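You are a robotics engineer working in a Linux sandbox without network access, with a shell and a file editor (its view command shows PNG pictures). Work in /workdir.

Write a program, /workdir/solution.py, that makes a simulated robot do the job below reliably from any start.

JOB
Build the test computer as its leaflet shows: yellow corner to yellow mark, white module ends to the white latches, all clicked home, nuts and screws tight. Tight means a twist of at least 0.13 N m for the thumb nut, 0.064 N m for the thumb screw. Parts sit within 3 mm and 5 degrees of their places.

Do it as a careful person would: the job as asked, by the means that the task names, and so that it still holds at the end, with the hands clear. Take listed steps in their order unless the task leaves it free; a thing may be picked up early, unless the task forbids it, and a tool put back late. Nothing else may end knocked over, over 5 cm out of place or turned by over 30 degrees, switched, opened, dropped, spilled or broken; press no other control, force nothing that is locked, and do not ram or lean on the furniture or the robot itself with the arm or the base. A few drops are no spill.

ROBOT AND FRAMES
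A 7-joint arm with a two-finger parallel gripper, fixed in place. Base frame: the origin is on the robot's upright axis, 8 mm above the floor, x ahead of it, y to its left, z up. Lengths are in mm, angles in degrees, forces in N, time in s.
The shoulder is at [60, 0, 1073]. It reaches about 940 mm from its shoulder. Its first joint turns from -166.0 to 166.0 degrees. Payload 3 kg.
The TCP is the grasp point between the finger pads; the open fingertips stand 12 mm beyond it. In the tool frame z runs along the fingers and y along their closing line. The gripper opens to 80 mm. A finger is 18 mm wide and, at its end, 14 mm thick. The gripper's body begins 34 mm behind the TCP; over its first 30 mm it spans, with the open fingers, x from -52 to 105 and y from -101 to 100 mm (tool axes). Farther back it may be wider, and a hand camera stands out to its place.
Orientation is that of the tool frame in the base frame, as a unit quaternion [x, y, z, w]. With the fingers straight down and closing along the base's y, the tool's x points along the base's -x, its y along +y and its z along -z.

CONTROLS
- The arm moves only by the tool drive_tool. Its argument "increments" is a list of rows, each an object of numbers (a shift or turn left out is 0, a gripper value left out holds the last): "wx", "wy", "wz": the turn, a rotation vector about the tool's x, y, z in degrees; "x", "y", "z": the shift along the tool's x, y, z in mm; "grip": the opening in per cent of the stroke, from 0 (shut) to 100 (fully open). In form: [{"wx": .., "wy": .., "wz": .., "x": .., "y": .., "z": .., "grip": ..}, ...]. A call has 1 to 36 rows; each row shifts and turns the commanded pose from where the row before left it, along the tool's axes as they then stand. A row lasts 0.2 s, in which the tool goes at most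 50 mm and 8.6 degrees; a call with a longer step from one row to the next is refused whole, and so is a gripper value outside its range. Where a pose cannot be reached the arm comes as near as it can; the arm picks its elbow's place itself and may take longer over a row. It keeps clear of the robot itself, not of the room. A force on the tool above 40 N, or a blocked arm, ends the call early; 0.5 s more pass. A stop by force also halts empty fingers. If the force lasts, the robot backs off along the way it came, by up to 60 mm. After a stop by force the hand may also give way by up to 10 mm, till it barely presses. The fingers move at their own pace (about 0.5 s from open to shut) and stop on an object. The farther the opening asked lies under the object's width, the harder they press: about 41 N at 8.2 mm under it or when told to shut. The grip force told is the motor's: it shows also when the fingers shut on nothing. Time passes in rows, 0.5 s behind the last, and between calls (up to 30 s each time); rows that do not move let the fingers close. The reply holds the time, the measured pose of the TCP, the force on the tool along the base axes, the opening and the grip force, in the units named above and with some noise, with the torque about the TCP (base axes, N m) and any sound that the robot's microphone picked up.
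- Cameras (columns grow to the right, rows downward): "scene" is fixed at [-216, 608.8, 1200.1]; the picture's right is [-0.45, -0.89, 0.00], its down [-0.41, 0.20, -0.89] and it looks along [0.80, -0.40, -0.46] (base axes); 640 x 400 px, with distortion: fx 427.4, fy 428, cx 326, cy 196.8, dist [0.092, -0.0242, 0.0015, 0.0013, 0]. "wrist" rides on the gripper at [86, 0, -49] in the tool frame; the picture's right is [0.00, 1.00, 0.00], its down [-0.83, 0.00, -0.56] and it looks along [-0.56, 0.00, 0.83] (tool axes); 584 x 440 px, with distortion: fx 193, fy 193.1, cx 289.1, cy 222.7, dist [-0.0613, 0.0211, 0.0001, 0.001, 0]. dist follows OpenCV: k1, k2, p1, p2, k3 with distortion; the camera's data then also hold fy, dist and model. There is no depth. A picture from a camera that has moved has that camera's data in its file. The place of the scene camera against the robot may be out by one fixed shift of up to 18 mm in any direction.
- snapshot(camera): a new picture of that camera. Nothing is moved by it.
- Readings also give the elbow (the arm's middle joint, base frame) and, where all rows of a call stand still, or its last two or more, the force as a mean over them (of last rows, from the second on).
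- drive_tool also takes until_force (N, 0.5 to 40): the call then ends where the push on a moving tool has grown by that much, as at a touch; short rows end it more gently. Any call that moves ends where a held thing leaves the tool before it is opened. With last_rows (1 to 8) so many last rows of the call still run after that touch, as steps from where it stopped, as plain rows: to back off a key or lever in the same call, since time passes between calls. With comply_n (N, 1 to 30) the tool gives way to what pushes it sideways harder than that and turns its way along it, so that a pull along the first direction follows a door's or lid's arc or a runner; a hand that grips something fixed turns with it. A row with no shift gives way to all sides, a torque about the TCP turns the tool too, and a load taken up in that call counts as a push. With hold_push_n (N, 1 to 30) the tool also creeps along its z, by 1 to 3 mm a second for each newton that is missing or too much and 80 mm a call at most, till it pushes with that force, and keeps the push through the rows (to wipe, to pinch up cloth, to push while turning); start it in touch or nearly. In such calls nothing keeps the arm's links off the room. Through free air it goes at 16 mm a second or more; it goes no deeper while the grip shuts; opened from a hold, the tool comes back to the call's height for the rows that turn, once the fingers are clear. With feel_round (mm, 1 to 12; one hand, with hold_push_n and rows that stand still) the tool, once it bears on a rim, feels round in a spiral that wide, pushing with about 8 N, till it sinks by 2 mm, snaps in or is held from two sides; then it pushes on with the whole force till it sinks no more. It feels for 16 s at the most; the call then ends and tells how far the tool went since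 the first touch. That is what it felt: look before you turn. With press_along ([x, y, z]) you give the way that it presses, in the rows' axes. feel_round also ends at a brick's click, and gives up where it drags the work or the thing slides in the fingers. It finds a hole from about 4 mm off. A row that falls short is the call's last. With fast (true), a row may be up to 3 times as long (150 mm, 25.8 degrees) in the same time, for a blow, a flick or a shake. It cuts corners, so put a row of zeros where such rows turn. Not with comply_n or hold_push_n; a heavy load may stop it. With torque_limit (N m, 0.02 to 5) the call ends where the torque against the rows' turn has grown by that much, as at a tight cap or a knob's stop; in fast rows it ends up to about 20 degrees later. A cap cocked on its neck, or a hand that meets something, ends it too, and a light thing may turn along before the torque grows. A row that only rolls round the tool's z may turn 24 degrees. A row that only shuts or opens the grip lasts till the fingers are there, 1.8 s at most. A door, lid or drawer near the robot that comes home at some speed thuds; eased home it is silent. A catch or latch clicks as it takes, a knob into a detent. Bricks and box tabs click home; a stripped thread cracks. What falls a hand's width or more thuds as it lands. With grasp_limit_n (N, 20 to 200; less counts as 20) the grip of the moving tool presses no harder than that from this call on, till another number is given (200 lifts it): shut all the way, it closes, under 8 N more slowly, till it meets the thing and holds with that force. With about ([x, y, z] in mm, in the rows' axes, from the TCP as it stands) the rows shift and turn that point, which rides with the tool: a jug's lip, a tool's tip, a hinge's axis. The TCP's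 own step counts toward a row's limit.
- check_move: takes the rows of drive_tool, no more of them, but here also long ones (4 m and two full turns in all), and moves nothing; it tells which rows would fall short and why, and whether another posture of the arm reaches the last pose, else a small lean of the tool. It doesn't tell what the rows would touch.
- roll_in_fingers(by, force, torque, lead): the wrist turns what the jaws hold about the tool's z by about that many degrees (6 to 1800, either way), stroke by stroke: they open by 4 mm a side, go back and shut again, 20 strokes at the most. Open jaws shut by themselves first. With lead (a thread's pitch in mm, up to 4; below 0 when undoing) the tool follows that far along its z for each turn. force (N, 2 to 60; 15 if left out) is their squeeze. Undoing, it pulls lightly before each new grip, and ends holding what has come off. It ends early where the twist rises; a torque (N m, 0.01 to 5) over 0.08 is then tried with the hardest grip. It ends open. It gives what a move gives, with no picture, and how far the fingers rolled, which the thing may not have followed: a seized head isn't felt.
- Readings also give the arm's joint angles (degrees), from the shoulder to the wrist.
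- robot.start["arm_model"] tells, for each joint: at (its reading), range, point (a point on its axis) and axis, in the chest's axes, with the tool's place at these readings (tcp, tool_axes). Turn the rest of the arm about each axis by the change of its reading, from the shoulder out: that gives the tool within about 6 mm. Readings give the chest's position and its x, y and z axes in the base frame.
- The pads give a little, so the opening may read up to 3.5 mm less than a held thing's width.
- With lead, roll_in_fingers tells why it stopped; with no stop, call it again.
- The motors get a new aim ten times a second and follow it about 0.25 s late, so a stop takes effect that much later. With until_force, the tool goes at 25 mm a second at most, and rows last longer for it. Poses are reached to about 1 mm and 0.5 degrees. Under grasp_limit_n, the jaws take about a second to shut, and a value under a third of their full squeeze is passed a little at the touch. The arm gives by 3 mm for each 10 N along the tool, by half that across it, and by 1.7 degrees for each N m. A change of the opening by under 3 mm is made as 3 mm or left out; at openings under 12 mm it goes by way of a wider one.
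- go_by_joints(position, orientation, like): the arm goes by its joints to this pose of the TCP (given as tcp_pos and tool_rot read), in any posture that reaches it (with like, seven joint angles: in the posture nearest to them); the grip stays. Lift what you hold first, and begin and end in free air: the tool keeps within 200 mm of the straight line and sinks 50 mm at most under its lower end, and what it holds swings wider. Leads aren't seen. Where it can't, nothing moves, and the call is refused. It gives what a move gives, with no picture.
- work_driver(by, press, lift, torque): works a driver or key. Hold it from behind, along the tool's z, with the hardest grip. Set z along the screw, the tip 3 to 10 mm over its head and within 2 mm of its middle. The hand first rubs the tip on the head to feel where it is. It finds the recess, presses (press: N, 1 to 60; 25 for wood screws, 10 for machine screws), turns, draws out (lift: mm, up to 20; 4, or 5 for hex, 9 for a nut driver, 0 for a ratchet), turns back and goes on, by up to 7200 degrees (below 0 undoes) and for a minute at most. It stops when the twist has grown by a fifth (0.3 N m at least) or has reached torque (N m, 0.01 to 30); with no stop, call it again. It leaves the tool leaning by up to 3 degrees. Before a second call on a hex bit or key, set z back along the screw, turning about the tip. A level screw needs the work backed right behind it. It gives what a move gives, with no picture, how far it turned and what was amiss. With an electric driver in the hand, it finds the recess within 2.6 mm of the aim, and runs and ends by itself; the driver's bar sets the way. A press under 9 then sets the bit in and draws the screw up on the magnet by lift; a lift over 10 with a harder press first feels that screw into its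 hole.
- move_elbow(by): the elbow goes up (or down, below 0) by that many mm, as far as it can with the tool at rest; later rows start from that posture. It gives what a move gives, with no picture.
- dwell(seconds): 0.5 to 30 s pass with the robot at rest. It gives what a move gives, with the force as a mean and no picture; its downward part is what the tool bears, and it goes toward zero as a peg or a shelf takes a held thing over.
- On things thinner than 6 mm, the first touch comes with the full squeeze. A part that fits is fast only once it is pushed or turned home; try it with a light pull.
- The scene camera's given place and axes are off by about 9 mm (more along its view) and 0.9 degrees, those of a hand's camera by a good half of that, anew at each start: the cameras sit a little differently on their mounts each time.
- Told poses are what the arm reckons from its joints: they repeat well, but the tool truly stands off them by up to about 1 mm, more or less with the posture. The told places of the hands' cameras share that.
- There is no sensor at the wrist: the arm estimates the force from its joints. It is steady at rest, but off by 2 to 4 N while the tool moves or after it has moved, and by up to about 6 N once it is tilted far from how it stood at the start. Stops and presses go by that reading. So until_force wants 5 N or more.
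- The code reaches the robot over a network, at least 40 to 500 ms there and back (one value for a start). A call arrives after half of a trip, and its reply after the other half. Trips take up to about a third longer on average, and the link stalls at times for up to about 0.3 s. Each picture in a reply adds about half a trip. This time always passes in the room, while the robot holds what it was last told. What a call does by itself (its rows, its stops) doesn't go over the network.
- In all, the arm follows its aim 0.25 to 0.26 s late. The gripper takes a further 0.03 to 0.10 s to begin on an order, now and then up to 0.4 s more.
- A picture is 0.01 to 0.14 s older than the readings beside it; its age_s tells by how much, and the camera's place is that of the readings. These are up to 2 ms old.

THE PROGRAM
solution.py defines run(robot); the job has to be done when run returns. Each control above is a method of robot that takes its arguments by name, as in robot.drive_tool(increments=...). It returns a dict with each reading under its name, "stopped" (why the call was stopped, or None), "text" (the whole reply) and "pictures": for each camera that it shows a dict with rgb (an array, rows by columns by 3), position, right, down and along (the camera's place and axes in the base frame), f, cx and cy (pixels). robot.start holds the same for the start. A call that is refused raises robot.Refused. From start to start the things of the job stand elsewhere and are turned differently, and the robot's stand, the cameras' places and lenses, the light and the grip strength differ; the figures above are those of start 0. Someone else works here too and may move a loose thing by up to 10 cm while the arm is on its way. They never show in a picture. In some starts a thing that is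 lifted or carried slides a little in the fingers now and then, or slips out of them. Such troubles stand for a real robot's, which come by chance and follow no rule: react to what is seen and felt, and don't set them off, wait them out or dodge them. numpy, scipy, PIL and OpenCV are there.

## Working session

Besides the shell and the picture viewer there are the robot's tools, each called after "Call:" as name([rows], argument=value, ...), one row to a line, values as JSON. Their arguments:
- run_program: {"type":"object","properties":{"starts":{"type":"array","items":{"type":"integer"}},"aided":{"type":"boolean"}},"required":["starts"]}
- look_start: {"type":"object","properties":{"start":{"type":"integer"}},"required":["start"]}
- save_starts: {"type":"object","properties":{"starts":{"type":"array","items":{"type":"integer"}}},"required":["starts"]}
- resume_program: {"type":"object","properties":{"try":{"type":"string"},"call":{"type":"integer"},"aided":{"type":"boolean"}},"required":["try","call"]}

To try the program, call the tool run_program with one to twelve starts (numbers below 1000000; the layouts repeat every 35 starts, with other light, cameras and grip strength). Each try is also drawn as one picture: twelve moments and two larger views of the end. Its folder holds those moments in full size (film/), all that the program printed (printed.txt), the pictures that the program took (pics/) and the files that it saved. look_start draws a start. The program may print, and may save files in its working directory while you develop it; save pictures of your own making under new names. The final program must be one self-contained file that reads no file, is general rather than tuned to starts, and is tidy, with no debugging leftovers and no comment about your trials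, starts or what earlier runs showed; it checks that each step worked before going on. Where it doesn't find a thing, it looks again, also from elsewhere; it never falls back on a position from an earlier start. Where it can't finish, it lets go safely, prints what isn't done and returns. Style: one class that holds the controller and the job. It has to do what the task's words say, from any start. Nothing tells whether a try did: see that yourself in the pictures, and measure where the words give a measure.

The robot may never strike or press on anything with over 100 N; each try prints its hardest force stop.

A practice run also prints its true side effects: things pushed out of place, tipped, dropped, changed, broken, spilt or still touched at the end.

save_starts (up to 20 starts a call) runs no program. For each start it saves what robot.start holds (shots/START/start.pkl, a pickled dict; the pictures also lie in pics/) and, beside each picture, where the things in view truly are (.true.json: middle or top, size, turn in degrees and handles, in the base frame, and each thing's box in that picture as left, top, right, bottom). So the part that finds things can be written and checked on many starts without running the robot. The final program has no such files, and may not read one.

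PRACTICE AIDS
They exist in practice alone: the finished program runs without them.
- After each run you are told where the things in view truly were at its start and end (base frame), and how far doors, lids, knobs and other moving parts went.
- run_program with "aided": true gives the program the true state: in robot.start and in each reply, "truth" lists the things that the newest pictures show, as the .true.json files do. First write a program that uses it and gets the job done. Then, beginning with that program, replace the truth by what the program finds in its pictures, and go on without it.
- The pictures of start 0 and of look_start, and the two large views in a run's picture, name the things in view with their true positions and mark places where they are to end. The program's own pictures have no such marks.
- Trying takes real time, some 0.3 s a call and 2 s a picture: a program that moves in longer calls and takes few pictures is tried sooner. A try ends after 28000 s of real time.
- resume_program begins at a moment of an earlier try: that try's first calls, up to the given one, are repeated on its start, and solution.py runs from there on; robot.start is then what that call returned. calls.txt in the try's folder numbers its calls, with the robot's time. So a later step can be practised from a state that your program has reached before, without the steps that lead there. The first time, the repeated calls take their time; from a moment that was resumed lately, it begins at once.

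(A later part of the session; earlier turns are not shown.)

```bash
cd /workdir; wc -l src/*.py; ls; ls runs 2>/dev/null | tail -20
```

```text
   159 src/a_geom.py
   445 src/b_vision.py
   187 src/c_models.py
   155 src/d_finding.py
   154 src/d_grips.py
   206 src/e_arm.py
   295 src/f_sight.py
   127 src/f_think.py
   250 src/g_hand.py
   120 src/h_job.py
     2 src/z_run.py
  2100 total
bak
dev
pics
runs
shots
solution.py
src
start0
v
029_start8
030_start1
030_start2
030_start21
030_start23
030_start4
030_start6
030_start8
030_start9
031_start6
032_start6
033_start6
034_start36
034_start37
034_start38
034_start39
034_start40
034_start42
034_start44
034_start56
```

```bash
cd /workdir; cat src/a_geom.py src/b_vision.py
```

```text
"""Builds the test computer: processor, heat sink, nuts, fan, modules, cards, screws, boot stick.

Lengths are in mm, angles in degrees unless a name says otherwise. A pose is a 4 x 4 matrix.
"""
import contextlib
import itertools
import re
from types import SimpleNamespace as Record

import cv2
import numpy as np
from scipy import ndimage
from scipy.spatial.transform import Rotation

cv2.setNumThreads(1)


# ---------------------------------------------------------------- poses

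X, Y, Z = np.eye(3)


def pose(rotation=None, position=(0, 0, 0)):
    out = np.eye(4)
    if rotation is not None:
        out[:3, :3] = rotation
    out[:3, 3] = position
    return out


def shift(x=0.0, y=0.0, z=0.0):
    return pose(None, (x, y, z))


def turn(axis, degrees):
    return pose(cv2.Rodrigues(np.radians(float(degrees)) * np.asarray(axis, float))[0])


def inverse(frame):
    return pose(frame[:3, :3].T, -frame[:3, :3].T @ frame[:3, 3])


def carry(frame, points):
    return np.asarray(points, float) @ frame[:3, :3].T + frame[:3, 3]


def nudge(step):
    """The pose for a shift (first three values) and a rotation vector in radians (last three)."""
    return pose(cv2.Rodrigues(np.array(step[3:], float))[0], step[:3])


def step_of(frame):
    return np.r_[frame[:3, 3], Rotation.from_matrix(frame[:3, :3]).as_rotvec()]


def adjoint(frame):
    """Converts small motions from the axes of a pose to those that it is given in."""
    out = np.zeros((6, 6))
    out[:3, :3] = out[3:, 3:] = frame[:3, :3]
    out[:3, 3:] = np.cross(frame[:3, 3], frame[:3, :3].T).T
    return out


def apart(first, second):
    """Distance and angle between two poses."""
    cosine = (np.sum(first[:3, :3] * second[:3, :3]) - 1) / 2
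    return norm(first[:3, 3] - second[:3, 3]), np.degrees(np.arccos(np.clip(cosine, -1, 1)))


def between(first, second, share):
    spin = step_of(inverse(first) @ second)[3:]
    return pose(first[:3, :3] @ cv2.Rodrigues(spin * share)[0],
                first[:3, 3] + share * (second[:3, 3] - first[:3, 3]))


def norm(vectors):
    return np.sqrt(np.einsum("...k,...k", vectors, vectors))


def unit(vectors):
    return vectors / np.maximum(norm(vectors), 1e-9)[..., None]


def heading(vector):
    return np.degrees(np.arctan2(vector[1], vector[0]))


def axes_from(z, x):
    """The rotation with this z axis whose x axis is nearest to x."""
    z = unit(np.asarray(z, float))
    y = unit(np.cross(z, x))
    return np.column_stack([np.cross(y, z), y, z])


# ---------------------------------------------------------------- cameras

def make_view(picture):
    """A picture with its camera's data; its image holds the colours and their local contrast."""
    axes = np.column_stack([picture[name] for name in ("right", "down", "along")])
    told = pose(Rotation.from_matrix(axes).as_matrix(), picture["position"])
    smooth = cv2.GaussianBlur(np.asarray(picture["rgb"], np.float32), (0, 0), 0.6)
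    grey = np.log(smooth.mean(2) + 12)
    detail = np.abs(cv2.GaussianBlur(grey, (0, 0), 0.6) - cv2.GaussianBlur(grey, (0, 0), 2.0))
    image = (np.dstack([smooth, 100 * cv2.GaussianBlur(detail, (0, 0), 1.2)]) * 200).astype(np.uint16)
    return Record(image=image, size=np.array(image.shape[1::-1]), told=told, eye=told, cover=None,
                  gains=np.float32(0.55 / 200 / np.median(smooth)),
                  focal=np.array([picture["f"], picture.get("fy", picture["f"])]),
                  centre=np.array([picture["cx"], picture["cy"]]),
                  lens=[float(value) for value in picture.get("dist", np.zeros(5))])


def distort(lens, x, y):
    r2 = np.minimum(x * x + y * y, 4.0)
    gain = 1 + r2 * (lens[0] + r2 * (lens[1] + r2 * lens[4])) + 2 * lens[2] * y + 2 * lens[3] * x
    return x * gain + lens[3] * r2, y * gain + lens[2] * r2


def to_pixels(view, local):
    """Pixels of points that are given in the camera's frame."""
    x, y, depth = local[..., 0], local[..., 1], local[..., 2]
    scale = 1 / np.maximum(depth, 0.1 * (np.abs(x) + np.abs(y)) + 1e-3)
    pixels = np.empty(local.shape[:-1] + (2,), local.dtype)
    for axis, flat in enumerate(distort(view.lens, x * scale, y * scale)):
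        pixels[..., axis] = flat * float(view.focal[axis]) + float(view.centre[axis])
    return pixels


def project(view, points):
    return to_pixels(view, carry(inverse(view.eye), points))


def rays(view, pixels):
    wanted = (np.asarray(pixels, float) - view.centre) / view.focal
    flat = wanted.copy()
    for _ in range(12):
        flat += 0.8 * (wanted - np.stack(distort(view.lens, flat[..., 0], flat[..., 1]), axis=-1))
    return unit(np.concatenate([flat, np.ones_like(flat[..., :1])], axis=-1)) @ view.eye[:3, :3].T


def on_level(view, pixels, height):
    way, eye = rays(view, pixels), view.eye[:3, 3]
    return eye + way * ((height - eye[2]) / np.minimum(way[..., 2:], -1e-3))


def sample(image, pixels, manner=cv2.INTER_LINEAR):
    """Looks an image up at an array of pixels; zero outside the image."""
    flat = np.asarray(pixels, np.float32).reshape(1, -1, 2)
    values = [cv2.remap(image, flat[:, k:k + 30000], None, manner)[0] for k in range(0, flat.shape[1], 30000)]
    return np.concatenate(values or [image[0, :0]]).reshape(np.shape(pixels)[:-1] + image.shape[2:])


def all_pixels(view, stride):
    return np.stack(np.meshgrid(*(np.arange(0, size, stride) for size in view.size)), axis=-1)


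def free_range(view, pixels):
    """How far the camera sees past the hand at these pixels; zero outside the picture."""
    cover = np.full(view.size[::-1] // 2, 1e6, np.float32) if view.cover is None else view.cover
    return sample(cover, pixels / 2, cv2.INTER_NEAREST)
from a_geom import *  # DEV
# ---------------------------------------------------------------- colours

# Hue range in degrees and saturation range of each paint, after white balance.
HUES = {"teal": (152, 190, 0.30, 1.2), "green": (80, 154, 0.15, 1.2), "yellow": (33, 62, 0.42, 1.2),
        "red": (-9, 13, 0.48, 1.2), "orange": (14, 32, 0.56, 1.2), "copper": (9, 29, 0.40, 0.85),
        "blue": (208, 240, 0.35, 1.2), "pink": (-28, 4, 0.17, 0.52)}
PAINTS = list(HUES) + ["nickel", "white", "black", "metal", "fins", "any"]
BEYOND = len(PAINTS)


def ramp(values, edge, width):
    """From 0 to 1 as the values pass an edge; from 1 to 0 if the width is negative."""
    return np.minimum(np.maximum(values * (1 / width) + (0.5 - edge / width), 0), 1)


def colours(view, pixels):
    """Hue, saturation, lightness and local contrast at these pixels; the bench's lightness is about 0.55."""
    return tones(sample(view.image, pixels), view.gains)


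def tones(values, gains):
    out = np.empty((4,) + values.shape[:-1], np.float32)
    if values.size:
        balanced = (values[..., :3] * gains + 0.02).astype(np.float32).reshape(1, -1, 3)
        out[:3] = cv2.cvtColor(balanced, cv2.COLOR_RGB2HSV)[0].T.reshape(out[:3].shape)
        out[3] = values[..., 3] / 20000
    return out


def likeness(colour, paint):
    """From 0 to 1, how much colours look like a paint."""
    hue, strength, light, _ = colour
    if paint in HUES:
        low, high, weakest, strongest = HUES[paint]
        off = np.abs(hue - (low + high) / 2 % 360)
        return (ramp(np.minimum(off, 360 - off), (high - low) / 2, -8) * ramp(strength, weakest, 0.14)
                * ramp(strength, strongest, -0.14) * ramp(light * strength, 0.03, 0.03))
    if paint == "nickel":
        return ramp(strength, 0.26, -0.16) * ramp(light, 0.17, 0.14)
    if paint == "white":
        return ramp(strength, 0.3, -0.2) * ramp(light, 0.33, 0.25)
    if paint == "black":
        return ramp(light, 0.42, -0.2) * ramp(light * strength, 0.1, -0.08)
    if paint in ("metal", "fins"):
        return 0.4 + 0.6 * ramp(strength, 0.3, -0.25)
    return np.full_like(hue, 0.8)


def showing(colour, paint):
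    """Like likeness, but the smooth grey of the bench does not pass for metal or for any paint."""
    _, strength, light, contrast = colour
    like = likeness(colour, paint)
    if paint == "nickel":
        like *= ramp(contrast, 0.018, 0.024)
    if paint in ("metal", "fins", "any"):
        odd = 0.55 * ramp(light, 0.42, -0.1) if paint == "fins" else ramp(strength, 0.22, 0.1)
        like *= np.maximum(np.maximum(ramp(contrast, 0.035, 0.04), ramp(light, 0.8, 0.15)), odd)
    return like


def evidence(colour, paint):
    """From -1 to 1, whether colours are those of a part with that paint; about 0 where it is dark."""
    like = showing(colour, paint)
    if paint in HUES:
        like = np.maximum(like, 0.42 * ramp(colour[2], 0.24, -0.12))
    return (2 * like - 1) * (paint != "any")


# ---------------------------------------------------------------- shapes

def block(x, y, z, paint, edges=True):
    """A box from its ranges along the axes; a single number is a width about zero."""
    low, high = np.array([(-s / 2, s / 2) if np.isscalar(s) else sorted(s) for s in (x, y, z)], float).T
    return Record(low=low, high=high, paint=PAINTS.index(paint), round=False, edges=edges)


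def rod(x, y, diameter, z, paint, edges=True):
    """A cylinder along z."""
    solid = block(about(x, diameter), about(y, diameter), z, paint, edges)
    solid.round = True
    return solid


def about(middle, width):
    return middle - width / 2, middle + width / 2


def make_shape(solids, spacing=2.5):
    """Gathers solids into arrays, with sample points along their edges."""
    shape = Record(solids=solids, spacing=spacing, **{name: np.array([getattr(solid, name) for solid in solids])
                                                      for name in ("low", "high", "paint", "round")})
    rows = []
    for index, solid in enumerate(solids):
        size = solid.high - solid.low
        counts = np.clip(size / spacing, 1, 24).astype(int)
        shares = [(np.arange(count) + 0.5) / count for count in counts]
        if solid.edges and solid.round:
            for angle in np.linspace(0, 2 * np.pi, max(8, 3 * counts[0]), endpoint=False):
                cos, sin = np.cos(angle), np.sin(angle)
                rows += [(index, 0.5 + cos / 2, 0.5 + sin / 2, end, -sin, cos, 0, 0) for end in (0, 1)]
            rows += [(index, 0.5, 0.5, share, 0, 0, 1, side)
                     for share in shares[2] for side in (-1, 1) if size[2] > 1.5]
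        elif solid.edges:
            for axis, first, second in itertools.product(np.flatnonzero(size > 1.5), (0, 1), (0, 1)):
                rows += [(index, *np.roll([share, first, second], axis), *np.eye(3)[axis], 0)
                         for share in shares[axis]]
    rows = np.array(rows).reshape(-1, 8)
    shape.owner, shape.share, shape.tangent, shape.flank = (
        rows[:, 0].astype(int), rows[:, 1:4], rows[:, 4:7], rows[:, 7])
    shape.middle = (shape.low.min(0) + shape.high.max(0)) / 2
    shape.size = shape.high.max(0) - shape.low.min(0)
    return shape


def cast(shape, eye, ways, grow=0.0):
    """Rays from one point in the shape's frame: distance, solid and face axis of their first hits."""
    middle, half = (shape.low + shape.high) / 2 - eye, (shape.high - shape.low) / 2 + grow
    solid, ray = np.nonzero((middle @ ways.T) ** 2 > (norm(middle) ** 2 - norm(half) ** 2)[:, None])
    way, middle, half = ways.T[:, ray] + 1e-9, middle.T[:, solid], half.T[:, solid]
    centre, span = middle / way, half / np.abs(way)
    curved = np.flatnonzero(shape.round[solid])
    if len(curved):
        (dx, dy), (x, y) = way[:2, curved], middle[:2, curved]
        flat = dx * dx + dy * dy
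        inside = half[0, curved] ** 2 * flat - (x * dy - y * dx) ** 2
        centre[:2, curved] = (x * dx + y * dy) / flat
        span[:2, curved] = np.copysign(np.sqrt(np.abs(inside)), inside) / flat
    enter, leave = centre - span, centre + span
    distance = np.maximum(np.maximum(enter[0], enter[1]), enter[2])
    hits = np.flatnonzero((distance < np.minimum(np.minimum(leave[0], leave[1]), leave[2])) & (distance > 0))
    hits = hits[np.argsort(-distance[hits], kind="stable")]
    first, which, face = np.full(len(ways), 1e6), np.full(len(ways), -1), np.full(len(ways), -1)
    first[ray[hits]], which[ray[hits]], face[ray[hits]] = distance[hits], solid[hits], enter[:, hits].argmax(0)
    return first, which, face


def screen(shape, frame):
    """A shape at a pose, as something that may hide other things."""
    return Record(shape=shape, back=inverse(frame), ball=(*carry(frame, shape.middle), norm(shape.size) / 2))


def in_sight(view, points, screens, grow=1.0, slack=3.0):
    """Which points lie in the picture with neither the hand nor one of the screens before them."""
    pixels, eye = project(view, points), view.eye[:3, 3]
    lengths = norm(points - eye)
    inside = (pixels > 4) & (pixels < view.size - 5)
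    seen = inside[:, 0] & inside[:, 1] & (free_range(view, pixels) > lengths - 3)
    if screens and seen.any():
        ways = (points - eye) / lengths[:, None]
        balls = np.array([each.ball for each in screens])
        middles = balls[:, :3] - eye
        near = (middles @ ways.T) ** 2 > (norm(middles) ** 2 - (balls[:, 3] + grow) ** 2)[:, None]
        for k in np.flatnonzero(near.any(1)):
            index = np.flatnonzero(seen & near[k])
            shape, back = screens[k].shape, screens[k].back
            ends = carry(back, np.vstack([eye, points[index] - slack * ways[index]])).T - shape.middle[:, None]
            if np.all(np.maximum(ends.min(1), -ends.max(1)) < shape.size / 2 + grow):
                first = cast(shape, carry(back, eye), ways[index] @ back[:3, :3].T, grow)[0]
                seen[index] = first > lengths[index] - slack
    return seen


def cover_of(view, shape, frame):
    """For every second pixel, how far away a shape lies there."""
    ways = rays(view, all_pixels(view, 2)) @ frame[:3, :3]
    eye = carry(inverse(frame), view.eye[:3, 3])
    ranges = [cast(shape, eye, part, 0.5)[0] for part in np.array_split(ways.reshape(-1, 3), 10)]
    return np.concatenate(ranges).reshape(ways.shape[:2]).astype(np.float32)


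# ---------------------------------------------------------------- fitting shapes to pictures

def edge_points(shape, eye):
    low, size = shape.low[shape.owner], (shape.high - shape.low)[shape.owner]
    points = low + size * shape.share
    toward = eye[:2] - points[:, :2]
    swing = np.arccos(np.minimum(size[:, 0] / 2 / np.maximum(norm(toward), 1e-6), 1))
    angle = np.arctan2(toward[:, 1], toward[:, 0]) + shape.flank * swing
    points[:, :2] += (np.abs(shape.flank) * size[:, 0] / 2)[:, None] * np.c_[np.cos(angle), np.sin(angle)]
    return points


def visible_edges(view, shape, frame, screens=()):
    """The edge points of a shape that the view should show, with the paints on their two sides."""
    eye = carry(inverse(frame), view.eye[:3, 3])
    points = edge_points(shape, eye)
    index = np.flatnonzero(cast(shape, eye, unit(points - eye), -0.02)[0] > norm(points - eye) - 0.3)
    index = index[in_sight(view, carry(frame, points[index]), screens)]
    points, tangent = points[index], shape.tangent[index]
    way = unit(points - eye)
    across = unit(np.cross(tangent, way))
    sides = [cast(shape, eye, unit(way + side * across * 0.9 / view.focal[0])) for side in (-1, 1)]
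    paints = np.array([np.where(side[1] < 0, BEYOND, shape.paint[side[1]]) for side in sides])
    crease = paints[0] == paints[1]
    keep = (~crease | (sides[0][2] != sides[1][2])) & (norm(np.cross(tangent, way)) > 0.2)
    pixels = project(view, carry(frame, points))
    along = unit(project(view, carry(frame, points + 0.1 * tangent)) - pixels)
    normal = np.c_[-along[:, 1], along[:, 0]]
    normal *= np.sign(np.sum(normal * (project(view, carry(frame, points + 0.1 * across)) - pixels), 1))[:, None]
    return Record(index=index[keep], points=points[keep], pixels=pixels[keep], normal=normal[keep],
                  paints=paints[:, keep], crease=crease[keep])


def match_edges(view, edges, reach):
    """Seeks each edge along its normal; adds how far off it lies, in pixels, and how well it shows."""
    steps = np.arange(-np.ceil(reach) - 2, np.ceil(reach) + 2.1, 0.5)
    lines = edges.pixels[:, None] + edges.normal[:, None] * steps[:, None]
    sideways = (edges.normal[:, ::-1] * (0.7, -0.7))[:, None]
    values = sum(sample(view.image, lines + side * sideways) * np.float32(0.5) for side in (-1, 1))
    colour = tones(values, view.gains)
    change = (values[:, 4:-2, :3] - values[:, 2:-4, :3]) * view.gains
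    slope = np.sqrt(np.abs(1.5 * norm(change) ** 2 - 3.5 * (change @ np.full(3, 1 / 3)) ** 2))
    slope *= 0.7 / (0.2 + colour[2].mean(1, keepdims=True))
    warm = np.any(edges.paints == PAINTS.index("nickel"), axis=0) & ~edges.crease
    warmth = np.log(values[warm, :, :3] + 800) @ (1, -0.5, -0.5)
    slope[warm] = np.hypot(0.7 * slope[warm], 2.0 * (warmth[:, 4:-2] - warmth[:, 2:-4]))
    fits = np.ones((2,) + slope.shape)
    for paint in np.unique(edges.paints[edges.paints < BEYOND]):
        for side, near in ((0, np.s_[:-6]), (1, np.s_[6:])):
            rows = edges.paints[side] == paint
            fits[side, rows] = 0.12 + 0.88 * likeness(colour[:, rows, near], PAINTS[paint])
            if paint < len(HUES):
                rows = (edges.paints[side] == BEYOND) & (edges.paints[1 - side] == paint)
                fits[side, rows] = 1 - 0.6 * likeness(colour[:, rows, near], PAINTS[paint])
    peak = (slope[:, 1:-1] >= slope[:, :-2]) & (slope[:, 1:-1] > slope[:, 2:])
    clear = np.maximum(slope - 0.006, 0)
    quality = (clear / (clear + 0.025) * fits[0] * fits[1])[:, 1:-1] * peak
    best = np.argmax(quality * np.exp(-0.5 * (steps[4:-4] / reach) ** 2), axis=1)
    row = np.arange(len(best))
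    before, top, after = (slope[row, best + k] for k in range(3))
    edges.offset = steps[4:-4][best] + 0.25 * np.clip((after - before) / (2 * top - before - after + 1e-9), -1, 1)
    edges.quality = quality[row, best]
    return edges


def edge_rows(view, frame, edges):
    """How the edge offsets change with a small motion of the shape in its own frame."""
    seen = inverse(view.eye) @ frame
    base = to_pixels(view, carry(seen, edges.points))
    slide = np.column_stack([np.sum((to_pixels(view, carry(seen, edges.points + 0.01 * axis)) - base)
                                    * edges.normal, 1) / 0.01 for axis in np.eye(3)])
    return np.hstack([slide, np.cross(edges.points, slide)])


def edge_weights(edges, misses, reach):
    scale = max(0.45, 0.35 * reach)
    return edges.quality * np.where(edges.crease, 0.4, 1.0) / (1 + (misses / scale) ** 2) ** 2


def spread(shift_mm, turn_degrees):
    """Standard deviations of a pose along and about three axes."""
    return np.r_[np.ones(3) * shift_mm, np.radians(np.ones(3) * turn_degrees)]


def solve_edges(found, rows, reach, doubt, gone):
    """The step that brings matched edges together, heedless of outliers, and the share that then fit."""
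    edges = Record(**{name: np.concatenate([getattr(each, name) for each in found])
                      for name in ("offset", "quality", "crease")})
    step = np.zeros(len(doubt))
    if len(rows) < 8:
        return step, 0.0
    for width in (3, 1.5, 1, 1):
        weights = edge_weights(edges, edges.offset - rows @ step, reach * width)
        step = np.linalg.solve((rows.T * weights) @ rows + np.diag(doubt ** -2.0),
                               (rows.T * weights) @ edges.offset - gone / doubt ** 2)
    close = edges.quality * np.exp(-0.5 * ((edges.offset - rows @ step) / 0.7) ** 2)
    return step, np.average(close, weights=np.where(edges.crease, 0.2, 1.0))


def fit_shape(views, shape, frame, doubt, anchor=None, reaches=(8, 5, 3, 2, 2), screens=(), expected=None):
    """Moves a shape till its edges lie on those of the views.

    doubt tells how far it may move from the expected pose, along and about the anchor's axes.
    Returns the pose and a score from 0 to 1.
    """
    expected = frame if expected is None else expected
    anchor = pose(None, carry(expected, shape.middle)) if anchor is None else anchor
    local = inverse(expected) @ anchor
    score = 0.0
    for reach in reaches:
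        found = [match_edges(view, visible_edges(view, shape, frame, screens), reach) for view in views]
        rows = np.vstack([edge_rows(view, frame, each) for view, each in zip(views, found)]) @ adjoint(local)
        step, score = solve_edges(found, rows, reach, doubt, step_of(inverse(anchor) @ frame @ local))
        frame = frame @ local @ nudge(step) @ inverse(local)
    return frame, score


def skin(shape, spacing):
    """Points on the outer faces of a shape, with their normals, paints and areas."""
    rows = []
    for solid in shape.solids:
        size, middle = solid.high - solid.low, (solid.high + solid.low) / 2
        counts = np.maximum(np.round(size / spacing), 1).astype(int)
        lines = [solid.low[k] + size[k] * (np.arange(counts[k]) + 0.5) / counts[k] for k in range(3)]
        for axis, side in itertools.product((2,) if solid.round else range(3), (-1, 1)):
            level = [middle[axis] + side * size[axis] / 2]
            area = np.prod(np.delete(size / counts, axis))
            rows += [(*point, *(side * np.eye(3)[axis]), solid.paint, area)
                     for point in itertools.product(*lines[:axis], level, *lines[axis + 1:])
                     if not solid.round or norm(point[:2] - middle[:2]) < size[0] / 2]
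        around = max(6, 3 * counts[0]) if solid.round else 0
        for angle in np.linspace(0, 2 * np.pi, around, endpoint=False):
            out = np.array([np.cos(angle), np.sin(angle)])
            rows += [(*(middle[:2] + out * size[0] / 2), z, *out, 0, solid.paint,
                      np.pi * size[0] * size[2] / around / counts[2]) for z in lines[2]]
    rows = np.array(rows)
    rows = rows[distance_to(shape, rows[:, :3] + 0.03 * rows[:, 3:6]) > 0.01]
    return Record(points=rows[:, :3], normals=rows[:, 3:6], paint=rows[:, 6].astype(int), area=rows[:, 7])


def distance_to(shape, points):
    """Signed distances of points, given in the shape's frame, from its surface."""
    half = (shape.high - shape.low) / 2
    off = np.abs(points[:, None] - (shape.high + shape.low) / 2)
    over = off - half
    over[:, shape.round, 0] = norm(off[:, shape.round, :2]) - half[shape.round, 0]
    over[:, shape.round, 1] = -1e3
    return (norm(np.maximum(over, 0)) + np.minimum(over.max(2), 0)).min(1)


def outline(shape):
    """Points along all edges of a shape."""
    if not hasattr(shape, "outline"):
        points = []
        for solid in shape.solids:
            size, middle = solid.high - solid.low, (solid.high + solid.low) / 2
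            lines = [np.linspace(solid.low[k], solid.high[k], int(size[k] / shape.spacing) + 2) for k in range(3)]
            if solid.round:
                points += [(*(middle[:2] + size[0] / 2 * np.array([np.cos(angle), np.sin(angle)])), z)
                           for angle in np.arange(12) * np.pi / 6 for z in (*lines[2][:-1:3], solid.high[2])]
            else:
                ends = list(zip(solid.low, solid.high))
                for axis in range(3):
                    points += itertools.product(*ends[:axis], lines[axis], *ends[axis + 1:])
        shape.outline = np.unique(np.round(points, 1), axis=0)
    return shape.outline


def gap(first, first_frame, second, second_frame, limit):
    """The distance between two shapes, or the limit if that is less."""
    reach = (norm(first.size) + norm(second.size)) / 2
    if norm(carry(first_frame, first.middle) - carry(second_frame, second.middle)) < reach + limit:
        relative = inverse(first_frame) @ second_frame
        for shape, other, frame in ((first, second, relative), (second, first, inverse(relative))):
            points = carry(frame, outline(other))
            near = np.all(np.abs(points - shape.middle) < shape.size / 2 + limit, axis=1)
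            if near.any():
                limit = min(limit, distance_to(shape, points[near]).min())
    return limit


def blobs(mask, least):
    """The middles of a mask's connected regions, the largest first."""
    _, _, stats, middles = cv2.connectedComponentsWithStats(mask.astype(np.uint8))
    areas = stats[:, cv2.CC_STAT_AREA]
    return [middles[k] for k in 1 + np.argsort(-areas[1:]) if areas[k] >= least]


def fit_mount(views, shape, frame, error, reaches):
    """Fits the camera's error on its mount together with the pose of a level shape seen from all round."""
    doubt = np.r_[spread(30, (0.03, 0.03, 5)), spread(8, 1)]
    score = 0.0
    for reach in reaches:
        found, rows = [], []
        for view in views:
            view.eye = view.told @ error
            found.append(match_edges(view, visible_edges(view, shape, frame), reach))
            own = edge_rows(view, frame, found[-1])
            rows.append(np.hstack([own, -own @ adjoint(inverse(frame) @ view.eye)]))
        level = pose(turn(Z, heading(frame[:, 0]))[:3, :3], frame[:3, 3])
        step, score = solve_edges(found, np.vstack(rows), reach, doubt,
                                  np.r_[step_of(inverse(level) @ frame), step_of(error)])
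        frame, error = frame @ nudge(step[:6]), error @ nudge(step[6:])
    for view in views:
        view.eye = view.told @ error
    return frame, error, score


DIRECTIONS = unit(np.array([way for way in itertools.product(range(-2, 3), repeat=3) if np.abs(way).max() == 2]))


def patches(shape):
    """A coarse skin, with the directions from which each of its points can be seen."""
    if not hasattr(shape, "patches"):
        sides = np.sort(shape.size)
        shape.patches = faces = skin(shape, np.sqrt(sides[2] * (sides[1] + sides[0]) / 130))
        large = faces.area > 0.08 * np.median(faces.area)
        for name, values in list(vars(faces).items()):
            setattr(faces, name, values[large])
        eyes = shape.middle + DIRECTIONS * 8 * sides[2]
        faces.open = np.array([(faces.normals @ way < 0.05) | (
            cast(shape, eye, unit(faces.points - eye))[0] > norm(faces.points - eye) - 0.2)
            for way, eye in zip(DIRECTIONS, eyes)])
    return shape.patches


def exposed(view, shape, frames, screens=()):
    """For each of many poses, the pixels of a shape's patches and the areas with which the view shows them."""
    faces, seen = patches(shape), inverse(view.eye) @ frames
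    ways = -unit(np.einsum("kji,kj->ki", seen[:, :3, :3], seen[:, :3, 3]) + shape.middle)
    shown = np.maximum(ways @ faces.normals.T, 0) * faces.area * faces.open[np.argmax(ways @ DIRECTIONS.T, 1)]
    local = np.float32(seen[:, :3, :3] @ faces.points.T + seen[:, :3, 3:]).transpose(0, 2, 1)
    pixels = to_pixels(view, local)
    if screens:
        return pixels, shown * in_sight(view, carry(view.eye, local.reshape(-1, 3)), screens).reshape(shown.shape)
    return pixels, shown * (free_range(view, pixels) > 1.1 * local[..., 2])


def agreement(views, shape, frames, screens=()):
    """For each of many poses, how well the views show the shape's paints there: in all, and from -1 to 1."""
    paints = patches(shape).paint
    total, count = np.zeros(len(frames)), np.zeros(len(frames))
    for view in views:
        pixels, shown = exposed(view, shape, frames, screens)
        for paint in np.unique(paints):
            rows, columns = np.nonzero((paints == paint) & (shown > 0))
            votes = evidence(colours(view, pixels[rows, columns]), PAINTS[paint]) * shown[rows, columns]
            total += np.bincount(rows, votes, len(frames))
        count += shown.sum(1)
    return total, total / np.maximum(count, 1e-6)


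def search_shape(views, shape, frames, doubt, rounds=9, keep=4):
    """Improves the best of many guessed poses by random steps; returns them with their agreement."""
    chance = np.random.default_rng(0)
    frames = np.array(frames)
    totals = np.concatenate([agreement(views, shape, frames[k:k + 200])[0] for k in range(0, len(frames), 200)])
    leaders = []
    for frame in frames[np.argsort(-totals)[:150]]:
        if len(leaders) < keep and all(apart(frame, other)[1] > 35 or apart(frame, other)[0] > 40
                                       for other in leaders):
            leaders.append(frame)
    found = []
    for frame in leaders:
        for scale in np.geomspace(1, 0.12, rounds):
            steps = chance.normal(size=(48, 6)) * doubt * scale
            steps[0] = 0
            middle = pose(None, carry(frame, shape.middle))
            tried = middle @ np.array([nudge(step) for step in steps]) @ inverse(middle) @ frame
            best = np.argsort(-agreement(views, shape, tried)[0])[:5]
            frame = middle @ nudge(np.average(steps[best], 0, (6, 4, 3, 2, 1))) @ inverse(middle) @ frame
        total, share = agreement(views, shape, frame[None])
        found.append(Record(frame=frame, total=total[0], share=share[0]))
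    return sorted(found, key=lambda each: -each.total)
```

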